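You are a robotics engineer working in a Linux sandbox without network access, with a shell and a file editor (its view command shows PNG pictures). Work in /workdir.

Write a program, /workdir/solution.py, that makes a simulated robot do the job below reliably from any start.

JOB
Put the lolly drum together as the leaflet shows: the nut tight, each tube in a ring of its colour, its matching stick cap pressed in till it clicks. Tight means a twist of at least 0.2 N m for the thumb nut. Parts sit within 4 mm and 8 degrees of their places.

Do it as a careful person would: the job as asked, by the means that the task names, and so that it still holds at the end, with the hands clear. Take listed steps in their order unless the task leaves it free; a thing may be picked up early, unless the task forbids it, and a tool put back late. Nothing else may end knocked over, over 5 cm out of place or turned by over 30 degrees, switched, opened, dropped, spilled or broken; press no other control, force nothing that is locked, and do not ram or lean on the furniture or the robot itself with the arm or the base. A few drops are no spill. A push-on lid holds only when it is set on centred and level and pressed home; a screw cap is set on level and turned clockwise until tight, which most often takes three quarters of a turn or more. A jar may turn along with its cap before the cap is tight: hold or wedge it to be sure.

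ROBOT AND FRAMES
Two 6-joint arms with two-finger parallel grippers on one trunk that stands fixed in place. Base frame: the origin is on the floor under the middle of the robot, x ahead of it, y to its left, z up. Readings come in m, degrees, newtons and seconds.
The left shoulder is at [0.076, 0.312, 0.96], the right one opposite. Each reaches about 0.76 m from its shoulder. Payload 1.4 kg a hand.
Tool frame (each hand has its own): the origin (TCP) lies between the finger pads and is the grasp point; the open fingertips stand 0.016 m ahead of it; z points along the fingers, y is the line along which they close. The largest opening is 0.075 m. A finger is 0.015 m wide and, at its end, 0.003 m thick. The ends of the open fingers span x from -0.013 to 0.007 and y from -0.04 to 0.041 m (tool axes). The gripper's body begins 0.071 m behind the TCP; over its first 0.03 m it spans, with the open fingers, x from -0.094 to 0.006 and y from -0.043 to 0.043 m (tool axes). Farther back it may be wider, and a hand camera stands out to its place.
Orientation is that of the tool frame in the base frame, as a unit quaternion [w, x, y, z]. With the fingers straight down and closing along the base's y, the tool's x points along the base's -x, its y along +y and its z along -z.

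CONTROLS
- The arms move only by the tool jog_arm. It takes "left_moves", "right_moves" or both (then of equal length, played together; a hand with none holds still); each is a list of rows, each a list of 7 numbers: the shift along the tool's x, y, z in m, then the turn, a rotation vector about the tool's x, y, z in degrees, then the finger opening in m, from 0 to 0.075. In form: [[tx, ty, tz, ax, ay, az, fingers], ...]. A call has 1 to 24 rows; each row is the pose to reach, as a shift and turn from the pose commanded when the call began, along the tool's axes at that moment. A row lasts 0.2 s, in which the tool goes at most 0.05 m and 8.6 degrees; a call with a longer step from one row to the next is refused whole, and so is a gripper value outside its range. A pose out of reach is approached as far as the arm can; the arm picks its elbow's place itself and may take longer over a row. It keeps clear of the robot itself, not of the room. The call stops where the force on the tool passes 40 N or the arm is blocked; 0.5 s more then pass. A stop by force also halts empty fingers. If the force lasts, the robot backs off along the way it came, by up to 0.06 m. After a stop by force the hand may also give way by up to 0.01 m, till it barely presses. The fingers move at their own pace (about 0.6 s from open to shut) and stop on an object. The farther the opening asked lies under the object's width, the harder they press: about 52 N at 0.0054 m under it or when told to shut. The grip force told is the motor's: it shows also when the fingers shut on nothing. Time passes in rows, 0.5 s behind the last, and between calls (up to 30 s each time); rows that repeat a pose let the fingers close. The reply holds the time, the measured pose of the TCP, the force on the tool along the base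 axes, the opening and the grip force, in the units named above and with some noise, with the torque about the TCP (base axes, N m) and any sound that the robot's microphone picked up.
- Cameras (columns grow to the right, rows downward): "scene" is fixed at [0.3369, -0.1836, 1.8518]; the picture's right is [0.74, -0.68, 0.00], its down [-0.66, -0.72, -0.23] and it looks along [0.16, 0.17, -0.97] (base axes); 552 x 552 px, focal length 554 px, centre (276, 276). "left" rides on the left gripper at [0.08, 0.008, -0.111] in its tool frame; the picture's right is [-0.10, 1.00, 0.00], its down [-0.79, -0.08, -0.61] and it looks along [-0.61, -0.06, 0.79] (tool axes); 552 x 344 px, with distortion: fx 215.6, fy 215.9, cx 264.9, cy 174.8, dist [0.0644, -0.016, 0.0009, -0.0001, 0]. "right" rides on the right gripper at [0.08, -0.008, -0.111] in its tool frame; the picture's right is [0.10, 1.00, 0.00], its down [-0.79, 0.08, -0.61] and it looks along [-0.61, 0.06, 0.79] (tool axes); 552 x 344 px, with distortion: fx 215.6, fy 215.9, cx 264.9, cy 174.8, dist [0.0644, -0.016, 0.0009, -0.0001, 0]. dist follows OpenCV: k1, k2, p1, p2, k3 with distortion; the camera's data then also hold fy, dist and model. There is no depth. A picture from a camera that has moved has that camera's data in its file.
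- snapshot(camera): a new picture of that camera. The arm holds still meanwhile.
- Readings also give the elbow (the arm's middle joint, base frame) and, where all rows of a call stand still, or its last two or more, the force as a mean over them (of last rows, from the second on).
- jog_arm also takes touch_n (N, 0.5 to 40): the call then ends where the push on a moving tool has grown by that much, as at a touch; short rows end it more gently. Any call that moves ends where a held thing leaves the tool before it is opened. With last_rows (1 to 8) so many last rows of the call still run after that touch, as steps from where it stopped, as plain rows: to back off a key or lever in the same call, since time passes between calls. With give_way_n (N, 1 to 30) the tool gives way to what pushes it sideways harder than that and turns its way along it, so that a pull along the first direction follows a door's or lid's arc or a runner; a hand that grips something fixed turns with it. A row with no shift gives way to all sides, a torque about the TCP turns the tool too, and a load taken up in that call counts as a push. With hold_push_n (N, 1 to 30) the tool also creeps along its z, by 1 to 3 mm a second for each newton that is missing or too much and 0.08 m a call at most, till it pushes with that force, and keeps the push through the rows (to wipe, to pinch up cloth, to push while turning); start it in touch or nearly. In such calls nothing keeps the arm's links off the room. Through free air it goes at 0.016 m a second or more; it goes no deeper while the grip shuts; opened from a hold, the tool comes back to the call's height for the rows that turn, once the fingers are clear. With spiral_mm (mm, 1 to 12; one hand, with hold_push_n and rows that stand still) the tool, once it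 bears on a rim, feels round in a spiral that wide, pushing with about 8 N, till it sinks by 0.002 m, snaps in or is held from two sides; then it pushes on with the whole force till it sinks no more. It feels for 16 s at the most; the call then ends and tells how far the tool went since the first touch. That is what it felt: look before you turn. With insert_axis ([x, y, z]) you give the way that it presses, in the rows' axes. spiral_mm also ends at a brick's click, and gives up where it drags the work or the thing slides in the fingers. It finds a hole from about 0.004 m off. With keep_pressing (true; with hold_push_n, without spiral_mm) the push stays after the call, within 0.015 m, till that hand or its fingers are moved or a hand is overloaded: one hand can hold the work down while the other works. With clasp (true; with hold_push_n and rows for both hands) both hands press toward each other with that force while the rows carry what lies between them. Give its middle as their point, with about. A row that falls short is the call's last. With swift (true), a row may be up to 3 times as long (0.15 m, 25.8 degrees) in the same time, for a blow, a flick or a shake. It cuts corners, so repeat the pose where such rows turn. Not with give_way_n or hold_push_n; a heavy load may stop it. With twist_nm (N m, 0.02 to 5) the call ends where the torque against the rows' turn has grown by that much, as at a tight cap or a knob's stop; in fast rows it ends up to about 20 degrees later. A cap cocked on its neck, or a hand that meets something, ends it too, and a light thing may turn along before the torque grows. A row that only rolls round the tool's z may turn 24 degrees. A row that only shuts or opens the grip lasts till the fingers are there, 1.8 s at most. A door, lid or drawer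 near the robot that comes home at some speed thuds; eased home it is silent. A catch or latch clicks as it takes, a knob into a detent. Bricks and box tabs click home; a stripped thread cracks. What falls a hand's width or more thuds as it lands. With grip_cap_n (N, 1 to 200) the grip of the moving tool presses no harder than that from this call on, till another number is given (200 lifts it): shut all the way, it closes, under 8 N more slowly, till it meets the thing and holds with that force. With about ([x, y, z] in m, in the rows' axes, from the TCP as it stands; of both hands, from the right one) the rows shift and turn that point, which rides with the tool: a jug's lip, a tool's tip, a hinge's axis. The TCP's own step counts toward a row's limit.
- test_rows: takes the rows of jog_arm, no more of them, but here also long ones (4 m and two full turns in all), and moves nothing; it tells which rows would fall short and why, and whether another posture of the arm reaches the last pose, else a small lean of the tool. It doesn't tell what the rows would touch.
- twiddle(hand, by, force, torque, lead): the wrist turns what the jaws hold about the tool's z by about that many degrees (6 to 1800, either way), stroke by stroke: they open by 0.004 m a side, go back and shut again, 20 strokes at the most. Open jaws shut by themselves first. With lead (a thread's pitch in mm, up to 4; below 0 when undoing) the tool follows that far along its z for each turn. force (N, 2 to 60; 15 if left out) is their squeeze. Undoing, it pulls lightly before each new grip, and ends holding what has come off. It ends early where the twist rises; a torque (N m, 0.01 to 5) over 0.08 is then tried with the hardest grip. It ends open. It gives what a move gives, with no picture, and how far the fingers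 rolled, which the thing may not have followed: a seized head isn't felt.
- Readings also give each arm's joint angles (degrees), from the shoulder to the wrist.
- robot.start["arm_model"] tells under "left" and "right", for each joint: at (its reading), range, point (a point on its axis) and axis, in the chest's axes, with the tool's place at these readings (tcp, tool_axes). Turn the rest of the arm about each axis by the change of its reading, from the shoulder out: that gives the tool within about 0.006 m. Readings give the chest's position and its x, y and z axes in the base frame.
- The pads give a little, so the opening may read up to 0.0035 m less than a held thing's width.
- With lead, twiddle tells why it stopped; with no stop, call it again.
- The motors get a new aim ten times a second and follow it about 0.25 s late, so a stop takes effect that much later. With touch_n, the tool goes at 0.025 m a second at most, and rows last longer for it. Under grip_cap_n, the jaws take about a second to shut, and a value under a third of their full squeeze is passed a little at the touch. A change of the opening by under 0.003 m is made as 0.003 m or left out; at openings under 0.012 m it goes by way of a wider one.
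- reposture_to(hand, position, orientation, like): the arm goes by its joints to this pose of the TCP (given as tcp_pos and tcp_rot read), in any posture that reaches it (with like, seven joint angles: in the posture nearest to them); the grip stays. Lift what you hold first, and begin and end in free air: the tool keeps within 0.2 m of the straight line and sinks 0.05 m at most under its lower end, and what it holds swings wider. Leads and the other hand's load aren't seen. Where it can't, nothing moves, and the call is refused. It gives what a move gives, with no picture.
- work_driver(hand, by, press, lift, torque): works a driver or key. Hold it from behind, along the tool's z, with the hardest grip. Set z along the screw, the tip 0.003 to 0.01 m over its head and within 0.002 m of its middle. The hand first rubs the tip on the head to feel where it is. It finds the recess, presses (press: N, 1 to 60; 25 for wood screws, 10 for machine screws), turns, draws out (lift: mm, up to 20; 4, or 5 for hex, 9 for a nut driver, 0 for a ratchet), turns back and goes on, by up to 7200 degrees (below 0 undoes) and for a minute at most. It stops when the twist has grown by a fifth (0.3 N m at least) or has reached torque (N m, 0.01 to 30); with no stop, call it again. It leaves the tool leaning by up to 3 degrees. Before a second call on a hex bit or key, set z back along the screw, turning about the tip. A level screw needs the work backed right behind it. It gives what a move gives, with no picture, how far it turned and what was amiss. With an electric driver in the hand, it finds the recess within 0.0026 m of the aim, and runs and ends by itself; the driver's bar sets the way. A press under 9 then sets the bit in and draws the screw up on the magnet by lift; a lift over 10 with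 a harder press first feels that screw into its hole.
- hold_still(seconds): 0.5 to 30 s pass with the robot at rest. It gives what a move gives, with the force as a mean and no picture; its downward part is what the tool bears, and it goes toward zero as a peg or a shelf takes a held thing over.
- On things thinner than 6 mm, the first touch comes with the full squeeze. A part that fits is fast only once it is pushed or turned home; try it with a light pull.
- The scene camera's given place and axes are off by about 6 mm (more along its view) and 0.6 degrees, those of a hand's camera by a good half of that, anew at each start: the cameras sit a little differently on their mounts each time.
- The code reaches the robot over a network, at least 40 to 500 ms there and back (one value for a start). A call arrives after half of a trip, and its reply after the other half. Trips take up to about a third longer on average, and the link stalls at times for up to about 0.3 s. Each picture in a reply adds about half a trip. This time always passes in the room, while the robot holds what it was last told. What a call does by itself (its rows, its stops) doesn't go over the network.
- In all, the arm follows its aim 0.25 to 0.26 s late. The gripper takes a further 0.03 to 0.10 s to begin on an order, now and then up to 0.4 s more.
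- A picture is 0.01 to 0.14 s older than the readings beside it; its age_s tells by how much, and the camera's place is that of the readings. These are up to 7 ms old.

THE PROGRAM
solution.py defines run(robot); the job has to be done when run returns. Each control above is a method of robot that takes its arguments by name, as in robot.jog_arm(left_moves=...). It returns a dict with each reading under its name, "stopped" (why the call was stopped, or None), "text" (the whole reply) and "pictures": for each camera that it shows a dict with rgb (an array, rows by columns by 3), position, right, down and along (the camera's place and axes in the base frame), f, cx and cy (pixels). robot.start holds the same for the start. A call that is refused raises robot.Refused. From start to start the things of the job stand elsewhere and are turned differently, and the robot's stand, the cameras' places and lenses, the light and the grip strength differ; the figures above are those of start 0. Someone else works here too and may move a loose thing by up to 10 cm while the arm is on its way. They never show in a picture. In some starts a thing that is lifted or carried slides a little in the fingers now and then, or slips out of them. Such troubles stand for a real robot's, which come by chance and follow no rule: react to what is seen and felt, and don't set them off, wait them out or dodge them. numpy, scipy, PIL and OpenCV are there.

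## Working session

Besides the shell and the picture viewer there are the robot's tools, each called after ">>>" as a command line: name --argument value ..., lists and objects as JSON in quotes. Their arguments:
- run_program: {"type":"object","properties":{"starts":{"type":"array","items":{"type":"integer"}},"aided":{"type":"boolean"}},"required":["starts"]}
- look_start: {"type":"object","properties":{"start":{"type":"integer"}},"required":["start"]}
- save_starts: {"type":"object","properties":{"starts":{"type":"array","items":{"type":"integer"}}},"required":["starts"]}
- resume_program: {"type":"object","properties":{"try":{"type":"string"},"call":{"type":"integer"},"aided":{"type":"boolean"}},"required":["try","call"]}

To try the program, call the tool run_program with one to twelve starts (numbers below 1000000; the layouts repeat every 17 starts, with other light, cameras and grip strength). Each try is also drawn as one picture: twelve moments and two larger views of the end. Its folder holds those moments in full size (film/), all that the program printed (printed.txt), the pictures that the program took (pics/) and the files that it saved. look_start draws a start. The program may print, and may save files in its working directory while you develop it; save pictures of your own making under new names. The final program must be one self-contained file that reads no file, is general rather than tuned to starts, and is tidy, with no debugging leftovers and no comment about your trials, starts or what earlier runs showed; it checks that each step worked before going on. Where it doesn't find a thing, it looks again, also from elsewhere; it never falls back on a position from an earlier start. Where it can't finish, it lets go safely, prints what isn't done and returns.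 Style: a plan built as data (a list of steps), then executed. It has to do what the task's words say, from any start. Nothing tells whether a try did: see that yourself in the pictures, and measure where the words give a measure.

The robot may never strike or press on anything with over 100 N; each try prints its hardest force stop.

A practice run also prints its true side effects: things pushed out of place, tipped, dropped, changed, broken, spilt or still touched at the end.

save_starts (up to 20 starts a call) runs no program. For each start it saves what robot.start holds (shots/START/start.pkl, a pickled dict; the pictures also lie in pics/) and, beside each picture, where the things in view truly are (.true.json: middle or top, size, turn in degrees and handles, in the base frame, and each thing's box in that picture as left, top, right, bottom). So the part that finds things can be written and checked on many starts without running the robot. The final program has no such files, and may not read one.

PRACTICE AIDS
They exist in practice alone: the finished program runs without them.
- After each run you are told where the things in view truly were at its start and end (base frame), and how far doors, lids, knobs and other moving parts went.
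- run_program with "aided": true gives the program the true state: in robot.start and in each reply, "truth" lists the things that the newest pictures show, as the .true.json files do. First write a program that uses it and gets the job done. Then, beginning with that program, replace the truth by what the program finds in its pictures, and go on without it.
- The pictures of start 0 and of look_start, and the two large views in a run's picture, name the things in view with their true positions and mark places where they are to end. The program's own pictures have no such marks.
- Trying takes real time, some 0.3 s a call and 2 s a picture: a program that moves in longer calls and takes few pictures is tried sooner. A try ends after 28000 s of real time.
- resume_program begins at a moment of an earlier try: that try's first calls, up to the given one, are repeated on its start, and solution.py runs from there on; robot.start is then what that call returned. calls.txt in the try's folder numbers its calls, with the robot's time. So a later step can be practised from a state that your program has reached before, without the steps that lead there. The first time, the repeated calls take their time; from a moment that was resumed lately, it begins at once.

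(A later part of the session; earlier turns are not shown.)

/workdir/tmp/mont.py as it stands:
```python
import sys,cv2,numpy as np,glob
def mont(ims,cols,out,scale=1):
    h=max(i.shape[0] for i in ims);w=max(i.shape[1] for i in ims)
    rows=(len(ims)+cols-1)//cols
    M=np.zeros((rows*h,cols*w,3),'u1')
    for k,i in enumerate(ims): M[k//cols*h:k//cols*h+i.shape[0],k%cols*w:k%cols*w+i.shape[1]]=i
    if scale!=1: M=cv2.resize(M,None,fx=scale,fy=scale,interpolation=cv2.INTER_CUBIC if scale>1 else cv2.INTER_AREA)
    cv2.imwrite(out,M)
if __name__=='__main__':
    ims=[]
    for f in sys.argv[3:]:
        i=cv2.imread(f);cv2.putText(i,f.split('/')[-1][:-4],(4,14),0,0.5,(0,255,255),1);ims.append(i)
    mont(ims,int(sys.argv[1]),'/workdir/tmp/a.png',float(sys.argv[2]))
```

>>> run_program --starts '[224,225,226,227,228,229,230,231,232,233,234,235]'

```text
start 224: the program ran to its end; ended at 811 s after 517 calls; force stops 0; side effects: none; picture: runs/042_start224/film.png
truly, at the start (base frame, m): lolly drum middle [0.6, 0.047, 0.787], turned -79.0 degrees; drum plate middle [0.654, 0.309, 0.734], turned -96.0 degrees; red lolly tube middle [0.623, -0.158, 0.774], turned -122.0 degrees; green lolly tube middle [0.569, -0.124, 0.774], turned -122.0 degrees; orange lolly tube middle [0.589, -0.212, 0.774], turned -122.0 degrees; red lolly tube middle [0.501, -0.233, 0.774], turned -122.0 degrees; green lolly tube middle [0.556, -0.266, 0.774], turned -122.0 degrees; orange lolly tube middle [0.535, -0.178, 0.774], turned -122.0 degrees; thumb nut middle [0.418, -0.076, 0.728], turned -104.0 degrees; red stick cap middle [0.433, 0.232, 0.771], turned -93.0 degrees; green stick cap middle [0.489, 0.229, 0.771], turned -93.0 degrees; orange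 stick cap middle [0.44, 0.34, 0.771], turned -93.0 degrees; red stick cap middle [0.492, 0.283, 0.771], turned -93.0 degrees; green stick cap middle [0.436, 0.286, 0.771], turned -93.0 degrees; orange stick cap middle [0.496, 0.336, 0.771], turned -93.0 degrees; stick holder middle [0.464, 0.284, 0.747], turned -93.0 degrees
truly, at the end (base frame, m): lolly drum middle [0.47, 0.038, 0.787], turned -84.0 degrees; drum plate middle [0.47, 0.038, 0.826], turned -84.0 degrees; red lolly tube middle [0.477, -0.026, 0.792], turned -112.0 degrees; green lolly tube middle [0.408, 0.065, 0.792], turned -101.0 degrees; orange lolly tube middle [0.416, 0.0, 0.792], turned -93.0 degrees; red lolly tube middle [0.462, 0.105, 0.792], turned -88.0 degrees; green lolly tube middle [0.531, 0.012, 0.792], turned -93.0 degrees; orange lolly tube middle [0.524, 0.078, 0.792], turned -105.0 degrees; thumb nut middle [0.47, 0.038, 0.848], turned -103.0 degrees; red stick cap middle [0.477, -0.026, 0.828], turned -121.0 degrees; green stick cap middle [0.408, 0.065, 0.828], turned -118.0 degrees; orange stick cap middle [0.524, 0.078, 0.828], turned -127.0 degrees; red stick cap middle [0.462, 0.105, 0.828], turned -164.0 degrees; green stick cap middle [0.531, 0.012, 0.828], turned -123.0 degrees; orange stick cap middle [0.416, 0.0, 0.828], turned -177.0 degrees; stick holder middle [0.464, 0.284, 0.747], turned -93.0 degrees
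The lolly drum is put together.

start 225: the program ran to its end; ended at 795 s after 514 calls; force stops 0; side effects: none; picture: runs/042_start225/film.png
truly, at the start (base frame, m): lolly drum middle [0.596, 0.031, 0.787], turned -92.0 degrees; drum plate middle [0.666, 0.283, 0.734], turned -92.0 degrees; red lolly tube middle [0.522, -0.158, 0.774], turned -96.0 degrees; green lolly tube middle [0.458, -0.151, 0.774], turned -96.0 degrees; orange lolly tube middle [0.515, -0.221, 0.774], turned -96.0 degrees; red lolly tube middle [0.444, -0.278, 0.774], turned -96.0 degrees; green lolly tube middle [0.508, -0.285, 0.774], turned -96.0 degrees; orange lolly tube middle [0.451, -0.215, 0.774], turned -96.0 degrees; thumb nut middle [0.425, 0.033, 0.728], turned -69.0 degrees; red stick cap middle [0.451, 0.213, 0.771], turned -88.0 degrees; green stick cap middle [0.507, 0.215, 0.771], turned -88.0 degrees; orange stick cap middle [0.448, 0.321, 0.771], turned -88.0 degrees; red stick cap middle [0.506, 0.269, 0.771], turned -88.0 degrees; green stick cap middle [0.45, 0.267, 0.771], turned -88.0 degrees; orange stick cap middle [0.504, 0.323, 0.771], turned -88.0 degrees; stick holder middle [0.478, 0.268, 0.747], turned -88.0 degrees
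truly, at the end (base frame, m): lolly drum middle [0.476, -0.008, 0.787], turned -95.0 degrees; drum plate middle [0.476, -0.008, 0.826], turned -93.0 degrees; red lolly tube middle [0.471, -0.074, 0.792], turned -98.0 degrees; green lolly tube middle [0.53, -0.045, 0.792], turned -102.0 degrees; orange lolly tube middle [0.417, -0.038, 0.792], turned -68.0 degrees; red lolly tube middle [0.48, 0.057, 0.792], turned -60.0 degrees; green lolly tube middle [0.42, 0.028, 0.792], turned -79.0 degrees; orange lolly tube middle [0.535, 0.021, 0.792], turned -102.0 degrees; thumb nut middle [0.476, -0.008, 0.848], turned -78.0 degrees; red stick cap middle [0.471, -0.074, 0.828], turned -117.0 degrees; green stick cap middle [0.42, 0.028, 0.828], turned -114.0 degrees; orange stick cap middle [0.535, 0.021, 0.828], turned -122.0 degrees; red stick cap middle [0.48, 0.057, 0.828], turned -74.0 degrees; green stick cap middle [0.53, -0.045, 0.828], turned -124.0 degrees; orange stick cap middle [0.417, -0.038, 0.828], turned -104.0 degrees; stick holder middle [0.478, 0.268, 0.747], turned -88.0 degrees
The lolly drum is put together.

start 226: the program ran to its end; ended at 867 s after 565 calls; force stops 0; side effects: none; picture: runs/042_start226/film.png
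truly, at the start (base frame, m): lolly drum middle [0.568, 0.042, 0.787], turned -89.0 degrees; drum plate middle [0.658, 0.266, 0.734], turned -88.0 degrees; red lolly tube middle [0.512, -0.151, 0.774], turned -73.0 degrees; green lolly tube middle [0.451, -0.17, 0.774], turned -73.0 degrees; orange lolly tube middle [0.531, -0.213, 0.774], turned -73.0 degrees; red lolly tube middle [0.489, -0.293, 0.774], turned -73.0 degrees; green lolly tube middle [0.55, -0.274, 0.774], turned -73.0 degrees; orange lolly tube middle [0.47, -0.231, 0.774], turned -73.0 degrees; thumb nut middle [0.432, 0.05, 0.728], turned -114.0 degrees; red stick cap middle [0.433, 0.2, 0.771], turned -103.0 degrees; green stick cap middle [0.488, 0.187, 0.771], turned -103.0 degrees; orange stick cap middle [0.458, 0.305, 0.771], turned -103.0 degrees; red stick cap middle [0.5, 0.24, 0.771], turned -103.0 degrees; green stick cap middle [0.446, 0.253, 0.771], turned -103.0 degrees; orange stick cap middle [0.513, 0.292, 0.771], turned -103.0 degrees; stick holder middle [0.473, 0.246, 0.747], turned -103.0 degrees
truly, at the end (base frame, m): lolly drum middle [0.479, -0.005, 0.787], turned -97.0 degrees; drum plate middle [0.479, -0.005, 0.826], turned -95.0 degrees; red lolly tube middle [0.474, -0.071, 0.792], turned -107.0 degrees; green lolly tube middle [0.534, -0.043, 0.792], turned -76.0 degrees; orange lolly tube middle [0.419, -0.034, 0.792], turned -46.0 degrees; red lolly tube middle [0.484, 0.06, 0.792], turned -32.0 degrees; green lolly tube middle [0.424, 0.034, 0.792], turned -19.0 degrees; orange lolly tube middle [0.539, 0.023, 0.792], turned -11.0 degrees; thumb nut middle [0.479, -0.005, 0.848], turned -177.0 degrees; red stick cap middle [0.474, -0.071, 0.828], turned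 -128.0 degrees; green stick cap middle [0.424, 0.034, 0.828], turned -124.0 degrees; orange stick cap middle [0.539, 0.023, 0.828], turned -133.0 degrees; red stick cap middle [0.484, 0.06, 0.828], turned -95.0 degrees; green stick cap middle [0.534, -0.043, 0.828], turned -124.0 degrees; orange stick cap middle [0.419, -0.034, 0.828], turned -122.0 degrees; stick holder middle [0.473, 0.247, 0.747], turned -103.0 degrees
The lolly drum is put together.

start 227: the program ran to its end; ended at 908 s after 538 calls; force stops 0; side effects: none; picture: runs/042_start227/film.png
truly, at the start (base frame, m): lolly drum middle [0.608, 0.041, 0.787], turned -97.0 degrees; drum plate middle [0.668, 0.284, 0.734], turned -93.0 degrees; red lolly tube middle [0.543, -0.159, 0.774], turned -107.0 degrees; green lolly tube middle [0.482, -0.141, 0.774], turned -107.0 degrees; orange lolly tube middle [0.524, -0.221, 0.774], turned -107.0 degrees; red lolly tube middle [0.444, -0.263, 0.774], turned -107.0 degrees; green lolly tube middle [0.505, -0.282, 0.774], turned -107.0 degrees; orange lolly tube middle [0.463, -0.202, 0.774], turned -107.0 degrees; thumb nut middle [0.464, -0.062, 0.728], turned -100.0 degrees; red stick cap middle [0.448, 0.222, 0.771], turned -92.0 degrees; green stick cap middle [0.504, 0.22, 0.771], turned -92.0 degrees; orange stick cap middle [0.452, 0.33, 0.771], turned -92.0 degrees; red stick cap middle [0.506, 0.274, 0.771], turned -92.0 degrees; green stick cap middle [0.45, 0.276, 0.771], turned -92.0 degrees; orange stick cap middle [0.508, 0.328, 0.771], turned -92.0 degrees; stick holder middle [0.478, 0.275, 0.747], turned -92.0 degrees
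truly, at the end (base frame, m): lolly drum middle [0.476, 0.021, 0.787], turned -98.0 degrees; drum plate middle [0.476, 0.02, 0.826], turned -98.0 degrees; red lolly tube middle [0.468, -0.044, 0.792], turned -71.0 degrees; green lolly tube middle [0.422, 0.061, 0.792], turned -82.0 degrees; orange lolly tube middle [0.415, -0.004, 0.792], turned -79.0 degrees; red lolly tube middle [0.485, 0.085, 0.792], turned -51.0 degrees; green lolly tube middle [0.528, -0.02, 0.792], turned -116.0 degrees; orange lolly tube middle [0.537, 0.046, 0.792], turned -102.0 degrees; thumb nut middle [0.476, 0.021, 0.848], turned -92.0 degrees; red stick cap middle [0.468, -0.044, 0.828], turned -121.0 degrees; green stick cap middle [0.422, 0.061, 0.828], turned -115.0 degrees; orange stick cap middle [0.537, 0.046, 0.828], turned -126.0 degrees; red stick cap middle [0.485, 0.085, 0.828], turned -116.0 degrees; green stick cap middle [0.528, -0.02, 0.828], turned -122.0 degrees; orange stick cap middle [0.415, -0.004, 0.828], turned -140.0 degrees; stick holder middle [0.478, 0.275, 0.747], turned -92.0 degrees
Trying to put tube 6 in a ring of its colour: a part has slipped out of the right hand.
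The lolly drum is put together.

start 228: the program ran to its end; ended at 844 s after 569 calls; force stops 0; side effects: none; picture: runs/042_start228/film.png
truly, at the start (base frame, m): lolly drum middle [0.589, 0.056, 0.787], turned -84.0 degrees; drum plate middle [0.664, 0.293, 0.734], turned -89.0 degrees; red lolly tube middle [0.531, -0.139, 0.774], turned -71.0 degrees; green lolly tube middle [0.471, -0.16, 0.774], turned -71.0 degrees; orange lolly tube middle [0.552, -0.2, 0.774], turned -71.0 degrees; red lolly tube middle [0.512, -0.281, 0.774], turned -71.0 degrees; green lolly tube middle [0.572, -0.261, 0.774], turned -71.0 degrees; orange lolly tube middle [0.491, -0.221, 0.774], turned -71.0 degrees; thumb nut middle [0.424, 0.028, 0.728], turned -70.0 degrees; red stick cap middle [0.441, 0.22, 0.771], turned -100.0 degrees; green stick cap middle [0.496, 0.21, 0.771], turned -100.0 degrees; orange stick cap middle [0.46, 0.326, 0.771], turned -100.0 degrees; red stick cap middle [0.505, 0.263, 0.771], turned -100.0 degrees; green stick cap middle [0.45, 0.273, 0.771], turned -100.0 degrees; orange stick cap middle [0.515, 0.316, 0.771], turned -100.0 degrees; stick holder middle [0.478, 0.268, 0.747], turned -100.0 degrees
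truly, at the end (base frame, m): lolly drum middle [0.48, -0.006, 0.787], turned -88.0 degrees; drum plate middle [0.479, -0.007, 0.826], turned -88.0 degrees; red lolly tube middle [0.482, -0.072, 0.792], turned -91.0 degrees; green lolly tube middle [0.537, -0.037, 0.792], turned -69.0 degrees; orange lolly tube middle [0.423, -0.041, 0.792], turned -47.0 degrees; red lolly tube middle [0.476, 0.06, 0.792], turned -34.0 degrees; green lolly tube middle [0.42, 0.025, 0.792], turned -27.0 degrees; orange lolly tube middle [0.535, 0.029, 0.792], turned -9.0 degrees; thumb nut middle [0.48, -0.006, 0.848], turned -57.0 degrees; red stick cap middle [0.482, -0.072, 0.828], turned -124.0 degrees; green stick cap middle [0.42, 0.025, 0.828], turned -126.0 degrees; orange stick cap middle [0.535, 0.029, 0.828], turned -134.0 degrees; red stick cap middle [0.476, 0.06, 0.828], turned -164.0 degrees; green stick cap middle [0.537, -0.037, 0.828], turned -132.0 degrees; orange stick cap middle [0.423, -0.041, 0.828], turned -176.0 degrees; stick holder middle [0.478, 0.268, 0.747], turned -100.0 degrees
The lolly drum is put together.

start 229: the program ran to its end; ended at 121 s after 56 calls; force stops 0; side effects: none; picture: runs/042_start229/film.png
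truly, at the start (base frame, m): lolly drum middle [0.593, 0.045, 0.787], turned -102.0 degrees; drum plate middle [0.661, 0.301, 0.734], turned -91.0 degrees; red lolly tube middle [0.504, -0.136, 0.774], turned -69.0 degrees; green lolly tube middle [0.444, -0.159, 0.774], turned -69.0 degrees; orange lolly tube middle [0.527, -0.196, 0.774], turned -69.0 degrees; red lolly tube middle [0.49, -0.279, 0.774], turned -69.0 degrees; green lolly tube middle [0.55, -0.256, 0.774], turned -69.0 degrees; orange lolly tube middle [0.467, -0.219, 0.774], turned -69.0 degrees; thumb nut middle [0.431, 0.062, 0.728], turned -74.0 degrees; red stick cap middle [0.443, 0.209, 0.771], turned -95.0 degrees; green stick cap middle [0.499, 0.204, 0.771], turned -95.0 degrees; orange stick cap middle [0.452, 0.317, 0.771], turned -95.0 degrees; red stick cap middle [0.503, 0.258, 0.771], turned -95.0 degrees; green stick cap middle [0.447, 0.263, 0.771], turned -95.0 degrees; orange stick cap middle [0.508, 0.312, 0.771], turned -95.0 degrees; stick holder middle [0.475, 0.261, 0.747], turned -95.0 degrees
truly, at the end (base frame, m): lolly drum middle [0.593, 0.045, 0.787], turned -102.0 degrees; drum plate middle [0.634, 0.221, 0.78], turned -104.0 degrees; red lolly tube middle [0.504, -0.136, 0.774], turned -69.0 degrees; green lolly tube middle [0.444, -0.159, 0.774], turned -69.0 degrees; orange lolly tube middle [0.527, -0.196, 0.774], turned -69.0 degrees; red lolly tube middle [0.49, -0.279, 0.774], turned -69.0 degrees; green lolly tube middle [0.55, -0.256, 0.774], turned -69.0 degrees; orange lolly tube middle [0.467, -0.219, 0.774], turned -69.0 degrees; thumb nut middle [0.431, 0.062, 0.728], turned -74.0 degrees; red stick cap middle [0.443, 0.209, 0.771], turned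 -95.0 degrees; green stick cap middle [0.499, 0.204, 0.771], turned -95.0 degrees; orange stick cap middle [0.452, 0.317, 0.771], turned -95.0 degrees; red stick cap middle [0.503, 0.258, 0.771], turned -95.0 degrees; green stick cap middle [0.447, 0.263, 0.771], turned -95.0 degrees; orange stick cap middle [0.508, 0.312, 0.771], turned -95.0 degrees; stick holder middle [0.475, 0.261, 0.747], turned -95.0 degrees
Trying to put the plate on the post: a part has slipped out of the left hand.
Trying to put the plate on the post: the plate cannot be found.
Trying to put the plate on the post: the plate cannot be found.
Trying to put the plate on the post: the plate cannot be found.
Trying to put the plate on the post: the plate cannot be found.
Not done: put the plate on the post; pick up the nut; draw the drum within reach of both hands; set the nut on the stud; tighten the nut; put tube 1 in a ring of its colour; put tube 2 in a ring of its colour; put tube 3 in a ring of its colour; put tube 4 in a ring of its colour; put tube 5 in a ring of its colour; put tube 6 in a ring of its colour; press stick cap 1 into a tube of its colour; press stick cap 2 into a tube of its colour; press stick cap 3 into a tube of its colour; press stick cap 4 into a tube of its colour; press stick cap 5 into a tube of its colour; press stick cap 6 into a tube of its colour.

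start 230: the program ran to its end; ended at 951 s after 527 calls; force stops 0; side effects: none; picture: runs/042_start230/film.png
truly, at the start (base frame, m): lolly drum middle [0.592, 0.045, 0.787], turned -86.0 degrees; drum plate middle [0.653, 0.272, 0.734], turned -91.0 degrees; red lolly tube middle [0.58, -0.181, 0.774], turned -106.0 degrees; green lolly tube middle [0.519, -0.164, 0.774], turned -106.0 degrees; orange lolly tube middle [0.563, -0.243, 0.774], turned -106.0 degrees; red lolly tube middle [0.484, -0.287, 0.774], turned -106.0 degrees; green lolly tube middle [0.546, -0.304, 0.774], turned -106.0 degrees; orange lolly tube middle [0.501, -0.225, 0.774], turned -106.0 degrees; thumb nut middle [0.45, 0.122, 0.728], turned -110.0 degrees; red stick cap middle [0.432, 0.222, 0.771], turned -95.0 degrees; green stick cap middle [0.487, 0.218, 0.771], turned -95.0 degrees; orange stick cap middle [0.44, 0.33, 0.771], turned -95.0 degrees; red stick cap middle [0.492, 0.272, 0.771], turned -95.0 degrees; green stick cap middle [0.436, 0.276, 0.771], turned -95.0 degrees; orange stick cap middle [0.496, 0.326, 0.771], turned -95.0 degrees; stick holder middle [0.464, 0.274, 0.747], turned -95.0 degrees
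truly, at the end (base frame, m): lolly drum middle [0.476, -0.005, 0.787], turned -90.0 degrees; drum plate middle [0.476, -0.005, 0.826], turned -88.0 degrees; red lolly tube middle [0.477, -0.071, 0.792], turned -97.0 degrees; green lolly tube middle [0.533, -0.036, 0.792], turned -92.0 degrees; orange lolly tube middle [0.42, -0.041, 0.792], turned -73.0 degrees; red lolly tube middle [0.473, 0.06, 0.792], turned -65.0 degrees; green lolly tube middle [0.417, 0.026, 0.792], turned -75.0 degrees; orange lolly tube middle [0.532, 0.03, 0.792], turned -109.0 degrees; thumb nut middle [0.476, -0.005, 0.848], turned -127.0 degrees; red stick cap middle [0.477, -0.071, 0.828], turned -125.0 degrees; green stick cap middle [0.417, 0.026, 0.828], turned -122.0 degrees; orange stick cap middle [0.532, 0.03, 0.828], turned -128.0 degrees; red stick cap middle [0.473, 0.06, 0.828], turned -153.0 degrees; green stick cap middle [0.533, -0.036, 0.828], turned -129.0 degrees; orange stick cap middle [0.42, -0.041, 0.828], turned -165.0 degrees; stick holder middle [0.464, 0.274, 0.747], turned -95.0 degrees
The lolly drum is put together.

start 231: the program ran to its end; ended at 954 s after 527 calls; force stops 0; side effects: none; picture: runs/042_start231/film.png
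truly, at the start (base frame, m): lolly drum middle [0.57, 0.054, 0.787], turned -92.0 degrees; drum plate middle [0.654, 0.296, 0.734], turned -83.0 degrees; red lolly tube middle [0.589, -0.159, 0.774], turned -87.0 degrees; green lolly tube middle [0.525, -0.162, 0.774], turned -87.0 degrees; orange lolly tube middle [0.592, -0.223, 0.774], turned -87.0 degrees; red lolly tube middle [0.532, -0.29, 0.774], turned -87.0 degrees; green lolly tube middle [0.596, -0.287, 0.774], turned -87.0 degrees; orange lolly tube middle [0.529, -0.226, 0.774], turned -87.0 degrees; thumb nut middle [0.435, -0.006, 0.728], turned -63.0 degrees; red stick cap middle [0.441, 0.211, 0.771], turned -94.0 degrees; green stick cap middle [0.497, 0.207, 0.771], turned -94.0 degrees; orange stick cap middle [0.448, 0.318, 0.771], turned -94.0 degrees; red stick cap middle [0.5, 0.261, 0.771], turned -94.0 degrees; green stick cap middle [0.445, 0.265, 0.771], turned -94.0 degrees; orange stick cap middle [0.504, 0.315, 0.771], turned -94.0 degrees; stick holder middle [0.472, 0.263, 0.747], turned -94.0 degrees
truly, at the end (base frame, m): lolly drum middle [0.478, 0.001, 0.787], turned -88.0 degrees; drum plate middle [0.477, 0.0, 0.826], turned -88.0 degrees; red lolly tube middle [0.48, -0.066, 0.792], turned -77.0 degrees; green lolly tube middle [0.536, -0.031, 0.792], turned -88.0 degrees; orange lolly tube middle [0.421, -0.034, 0.792], turned -55.0 degrees; red lolly tube middle [0.474, 0.067, 0.792], turned -39.0 degrees; green lolly tube middle [0.419, 0.031, 0.792], turned -33.0 degrees; orange lolly tube middle [0.534, 0.035, 0.792], turned -100.0 degrees; thumb nut middle [0.478, 0.001, 0.848], turned -138.0 degrees; red stick cap middle [0.48, -0.066, 0.828], turned -121.0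 degrees; green stick cap middle [0.419, 0.031, 0.828], turned -117.0 degrees; orange stick cap middle [0.534, 0.035, 0.828], turned -130.0 degrees; red stick cap middle [0.474, 0.067, 0.828], turned -88.0 degrees; green stick cap middle [0.536, -0.031, 0.828], turned -122.0 degrees; orange stick cap middle [0.421, -0.034, 0.828], turned 178.0 degrees; stick holder middle [0.473, 0.263, 0.747], turned -94.0 degrees
The lolly drum is put together.

start 232: the program ran to its end; ended at 959 s after 610 calls; force stops 0; side effects: none; picture: runs/042_start232/film.png
truly, at the start (base frame, m): lolly drum middle [0.599, 0.051, 0.787], turned -85.0 degrees; drum plate middle [0.671, 0.319, 0.734], turned -98.0 degrees; red lolly tube middle [0.559, -0.161, 0.774], turned -76.0 degrees; green lolly tube middle [0.497, -0.177, 0.774], turned -76.0 degrees; orange lolly tube middle [0.575, -0.223, 0.774], turned -76.0 degrees; red lolly tube middle [0.529, -0.301, 0.774], turned -76.0 degrees; green lolly tube middle [0.591, -0.285, 0.774], turned -76.0 degrees; orange lolly tube middle [0.513, -0.239, 0.774], turned -76.0 degrees; thumb nut middle [0.434, 0.046, 0.728], turned -113.0 degrees; red stick cap middle [0.42, 0.21, 0.771], turned -91.0 degrees; green stick cap middle [0.476, 0.209, 0.771], turned -91.0 degrees; orange stick cap middle [0.423, 0.318, 0.771], turned -91.0 degrees; red stick cap middle [0.477, 0.263, 0.771], turned -91.0 degrees; green stick cap middle [0.421, 0.264, 0.771], turned -91.0 degrees; orange stick cap middle [0.479, 0.317, 0.771], turned -91.0 degrees; stick holder middle [0.449, 0.264, 0.747], turned -91.0 degrees
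truly, at the end (base frame, m): lolly drum middle [0.481, -0.006, 0.787], turned -98.0 degrees; drum plate middle [0.481, -0.006, 0.826], turned -96.0 degrees; red lolly tube middle [0.476, -0.071, 0.792], turned -99.0 degrees; green lolly tube middle [0.536, -0.044, 0.792], turned -78.0 degrees; orange lolly tube middle [0.422, -0.033, 0.792], turned -47.0 degrees; red lolly tube middle [0.489, 0.06, 0.792], turned -35.0 degrees; green lolly tube middle [0.427, 0.033, 0.792], turned -32.0 degrees; orange lolly tube middle [0.543, 0.021, 0.792], turned -9.0 degrees; thumb nut middle [0.481, -0.006, 0.848], turned -155.0 degrees; red stick cap middle [0.476, -0.071, 0.828], turned -118.0 degrees; green stick cap middle [0.427, 0.033, 0.828], turned -113.0 degrees; orange stick cap middle [0.543, 0.021, 0.828], turned -131.0 degrees; red stick cap middle [0.489, 0.06, 0.828], turned -85.0 degrees; green stick cap middle [0.536, -0.044, 0.828], turned -131.0 degrees; orange stick cap middle [0.422, -0.033, 0.828], turned -106.0 degrees; stick holder middle [0.45, 0.264, 0.747], turned -92.0 degrees
Trying to put the plate on the post: a part has slipped out of the left hand.
The lolly drum is put together.

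start 233: the program ran to its end; ended at 881 s after 533 calls; force stops 0; side effects: none; picture: runs/042_start233/film.png
truly, at the start (base frame, m): lolly drum middle [0.61, 0.057, 0.787], turned -84.0 degrees; drum plate middle [0.66, 0.314, 0.734], turned -102.0 degrees; red lolly tube middle [0.511, -0.136, 0.774], turned -66.0 degrees; green lolly tube middle [0.452, -0.162, 0.774], turned -66.0 degrees; orange lolly tube middle [0.537, -0.194, 0.774], turned -66.0 degrees; red lolly tube middle [0.504, -0.278, 0.774], turned -66.0 degrees; green lolly tube middle [0.563, -0.252, 0.774], turned -66.0 degrees; orange lolly tube middle [0.478, -0.22, 0.774], turned -66.0 degrees; thumb nut middle [0.469, 0.002, 0.728], turned -93.0 degrees; red stick cap middle [0.446, 0.222, 0.771], turned -83.0 degrees; green stick cap middle [0.502, 0.229, 0.771], turned -83.0 degrees; orange stick cap middle [0.433, 0.329, 0.771], turned -83.0 degrees; red stick cap middle [0.495, 0.282, 0.771], turned -83.0 degrees; green stick cap middle [0.439, 0.275, 0.771], turned -83.0 degrees; orange stick cap middle [0.488, 0.336, 0.771], turned -83.0 degrees; stick holder middle [0.467, 0.279, 0.747], turned -83.0 degrees
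truly, at the end (base frame, m): lolly drum middle [0.476, 0.016, 0.787], turned -84.0 degrees; drum plate middle [0.475, 0.016, 0.826], turned -84.0 degrees; red lolly tube middle [0.482, -0.049, 0.792], turned -39.0 degrees; green lolly tube middle [0.537, -0.01, 0.792], turned -68.0 degrees; orange lolly tube middle [0.422, -0.022, 0.792], turned -41.0 degrees; red lolly tube middle [0.468, 0.082, 0.792], turned 1.0 degrees; green lolly tube middle [0.414, 0.043, 0.792], turned -28.0 degrees; orange lolly tube middle [0.529, 0.055, 0.792], turned 0.0 degrees; thumb nut middle [0.476, 0.016, 0.848], turned -158.0 degrees; red stick cap middle [0.482, -0.049, 0.828], turned -109.0 degrees; green stick cap middle [0.414, 0.043, 0.828], turned -109.0 degrees; orange stick cap middle [0.529, 0.055, 0.828], turned -114.0 degrees; red stick cap middle [0.468, 0.082, 0.828], turned -106.0 degrees; green stick cap middle [0.537, -0.01, 0.828], turned -101.0 degrees; orange stick cap middle [0.422, -0.022, 0.828], turned -128.0 degrees; stick holder middle [0.467, 0.279, 0.747], turned -83.0 degrees
The lolly drum is put together.

start 234: the program ran to its end; ended at 994 s after 540 calls; force stops 0; side effects: none; picture: runs/042_start234/film.png
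truly, at the start (base frame, m): lolly drum middle [0.594, 0.057, 0.787], turned -90.0 degrees; drum plate middle [0.669, 0.297, 0.734], turned -95.0 degrees; red lolly tube middle [0.527, -0.165, 0.774], turned -104.0 degrees; green lolly tube middle [0.465, -0.149, 0.774], turned -104.0 degrees; orange lolly tube middle [0.511, -0.227, 0.774], turned -104.0 degrees; red lolly tube middle [0.433, -0.273, 0.774], turned -104.0 degrees; green lolly tube middle [0.495, -0.289, 0.774], turned -104.0 degrees; orange lolly tube middle [0.449, -0.211, 0.774], turned -104.0 degrees; thumb nut middle [0.443, -0.041, 0.728], turned -95.0 degrees; red stick cap middle [0.448, 0.249, 0.771], turned -94.0 degrees; green stick cap middle [0.504, 0.245, 0.771], turned -94.0 degrees; orange stick cap middle [0.456, 0.357, 0.771], turned -94.0 degrees; red stick cap middle [0.508, 0.299, 0.771], turned -94.0 degrees; green stick cap middle [0.452, 0.303, 0.771], turned -94.0 degrees; orange stick cap middle [0.512, 0.353, 0.771], turned -94.0 degrees; tube holder middle [0.48, -0.219, 0.74], turned -104.0 degrees
truly, at the end (base frame, m): lolly drum middle [0.473, 0.01, 0.787], turned -91.0 degrees; drum plate middle [0.473, 0.01, 0.826], turned -90.0 degrees; red lolly tube middle [0.472, -0.055, 0.792], turned -94.0 degrees; green lolly tube middle [0.53, -0.023, 0.792], turned -101.0 degrees; orange lolly tube middle [0.416, -0.023, 0.792], turned -73.0 degrees; red lolly tube middle [0.474, 0.076, 0.792], turned -68.0 degrees; green lolly tube middle [0.416, 0.044, 0.792], turned -77.0 degrees; orange lolly tube middle [0.531, 0.042, 0.792], turned -98.0 degrees; thumb nut middle [0.473, 0.01, 0.848], turned -114.0 degrees; red stick cap middle [0.472, -0.055, 0.828], turned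 -126.0 degrees; green stick cap middle [0.416, 0.044, 0.828], turned -123.0 degrees; orange stick cap middle [0.531, 0.042, 0.828], turned -130.0 degrees; red stick cap middle [0.474, 0.076, 0.828], turned -162.0 degrees; green stick cap middle [0.53, -0.023, 0.828], turned -131.0 degrees; orange stick cap middle [0.416, -0.023, 0.828], turned 180.0 degrees; stick holder middle [0.48, 0.301, 0.747], turned -95.0 degrees
The lolly drum is put together.

start 235: the program ran to its end; ended at 1013 s after 530 calls; force stops 0; side effects: none; picture: runs/042_start235/film.png
truly, at the start (base frame, m): lolly drum middle [0.602, 0.047, 0.787], turned -79.0 degrees; drum plate middle [0.656, 0.281, 0.734], turned -92.0 degrees; red lolly tube middle [0.535, -0.121, 0.774], turned -94.0 degrees; green lolly tube middle [0.471, -0.117, 0.774], turned -94.0 degrees; orange lolly tube middle [0.531, -0.185, 0.774], turned -94.0 degrees; red lolly tube middle [0.463, -0.245, 0.774], turned -94.0 degrees; green lolly tube middle [0.527, -0.249, 0.774], turned -94.0 degrees; orange lolly tube middle [0.467, -0.181, 0.774], turned -94.0 degrees; thumb nut middle [0.429, -0.029, 0.728], turned -85.0 degrees; red stick cap middle [0.441, 0.247, 0.771], turned -99.0 degrees; green stick cap middle [0.496, 0.239, 0.771], turned -99.0 degrees; orange stick cap middle [0.457, 0.354, 0.771], turned -99.0 degrees; red stick cap middle [0.504, 0.292, 0.771], turned -99.0 degrees; green stick cap middle [0.449, 0.301, 0.771], turned -99.0 degrees; orange stick cap middle [0.512, 0.346, 0.771], turned -99.0 degrees; stick holder middle [0.476, 0.297, 0.747], turned -99.0 degrees
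truly, at the end (base frame, m): lolly drum middle [0.48, 0.035, 0.787], turned -69.0 degrees; drum plate middle [0.48, 0.035, 0.826], turned -69.0 degrees; red lolly tube middle [0.503, -0.026, 0.792], turned -97.0 degrees; green lolly tube middle [0.545, 0.025, 0.792], turned -84.0 degrees; orange lolly tube middle [0.439, -0.015, 0.792], turned -71.0 degrees; red lolly tube middle [0.456, 0.098, 0.792], turned -58.0 degrees; green lolly tube middle [0.415, 0.047, 0.792], turned -78.0 degrees; orange lolly tube middle [0.522, 0.086, 0.792], turned -103.0 degrees; thumb nut middle [0.48, 0.035, 0.848], turned -100.0 degrees; red stick cap middle [0.503, -0.026, 0.828], turned -127.0 degrees; green stick cap middle [0.415, 0.047, 0.828], turned -128.0 degrees; orange stick cap middle [0.522, 0.086, 0.828], turned -131.0 degrees; red stick cap middle [0.456, 0.098, 0.828], turned -164.0 degrees; green stick cap middle [0.545, 0.025, 0.828], turned -180.0 degrees; orange stick cap middle [0.439, -0.015, 0.828], turned -180.0 degrees; stick holder middle [0.476, 0.297, 0.747], turned -99.0 degrees
The lolly drum is put together.
```

```bash
cd /workdir; ls runs/042_start229 runs/042_start229/pics runs/042_start229/film; head -30 runs/042_start229/calls.txt | cut -c1-250
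```

```text
runs/042_start229:
calls.txt
film
film.png
pics
printed.txt
solution.py

runs/042_start229/film:
00_0s.png
01_5s.png
02_22s.png
03_37s.png
04_43s.png
05_52s.png
06_63s.png
07_81s.png
08_82s.png
09_100s.png
10_111s.png
11_121s.png

runs/042_start229/pics:
000_left.json
000_left.png
000_right.json
000_right.png
000_scene.json
000_scene.png
004_scene.json
004_scene.png
007_right.json
007_right.png
010_left.json
010_left.png
012_left.json
012_left.png
017_right.json
017_right.png
028_scene.json
028_scene.png
029_scene.json
029_scene.png
031_left.json
031_left.png
035_right.json
035_right.png
039_scene.json
039_scene.png
040_scene.json
040_scene.png
042_left.json
042_left.png
046_right.json
046_right.png
050_scene.json
050_scene.png
051_scene.json
051_scene.png
053_left.json
053_left.png
057_right.json
057_right.png
061_scene.json
061_scene.png
062_scene.json
062_scene.png
064_left.json
064_left.png
068_right.json
068_right.png
1 2.6 s jog_arm
2 5.2 s jog_arm
3 5.3 s snapshot
4 10.8 s jog_arm
5 11.0 s snapshot
6 16.6 s jog_arm
7 16.8 s snapshot
8 18.6 s jog_arm
9 18.7 s snapshot
10 20.6 s jog_arm
11 22.1 s jog_arm
12 23.9 s jog_arm
13 24.0 s snapshot
14 27.7 s jog_arm
15 28.8 s hold_still
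16 29.8 s jog_arm
17 30.8 s jog_arm
18 32.4 s jog_arm
19 37.4 s jog_arm
20 42.5 s jog_arm
21 42.6 s snapshot
22 43.0 s snapshot
23 47.6 s jog_arm
24 47.7 s snapshot
25 52.0 s jog_arm
26 56.5 s jog_arm
27 56.6 s snapshot
28 60.9 s jog_arm
29 62.2 s hold_still
30 62.3 s snapshot
```

View /workdir/runs/042_start229/film.png

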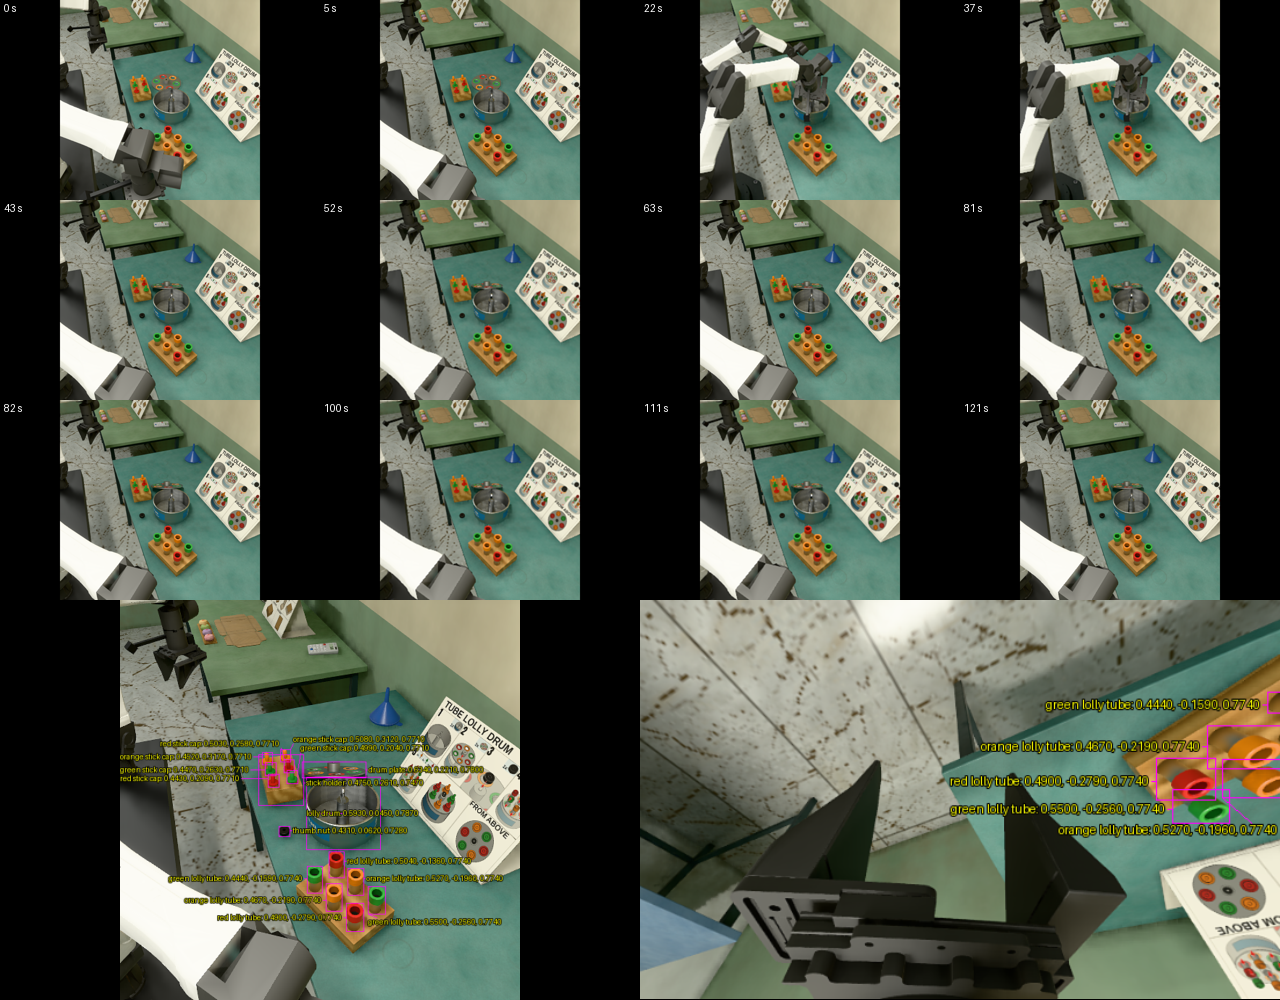

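```bash
cd /workdir && python3 tmp/mont.py 2 1 runs/042_start229/pics/017_right.png runs/042_start229/pics/031_left.png runs/042_start229/pics/035_right.png runs/042_start229/pics/042_left.png runs/042_start229/pics/028_scene.png runs/042_start229/pics/012_left.png; head -30 runs/042_start232/calls.txt | cut -c1-250
```

```text
1 2.6 s jog_arm
2 5.1 s jog_arm
3 5.2 s snapshot
4 10.9 s jog_arm
5 11.1 s snapshot
6 16.8 s jog_arm
7 17.0 s snapshot
8 19.1 s jog_arm
9 19.2 s snapshot
10 21.1 s jog_arm
11 22.6 s jog_arm
12 24.5 s jog_arm
13 24.6 s snapshot
14 27.4 s jog_arm
15 28.5 s hold_still
16 29.6 s jog_arm
17 31.5 s jog_arm
18 33.1 s jog_arm
19 37.8 s jog_arm
20 42.8 s jog_arm
21 43.0 s snapshot
22 48.7 s jog_arm
23 48.9 s snapshot
24 54.4 s jog_arm
25 54.5 s snapshot
26 56.6 s jog_arm
27 56.8 s snapshot
28 58.7 s jog_arm
29 60.3 s jog_arm
30 62.2 s jog_arm
```

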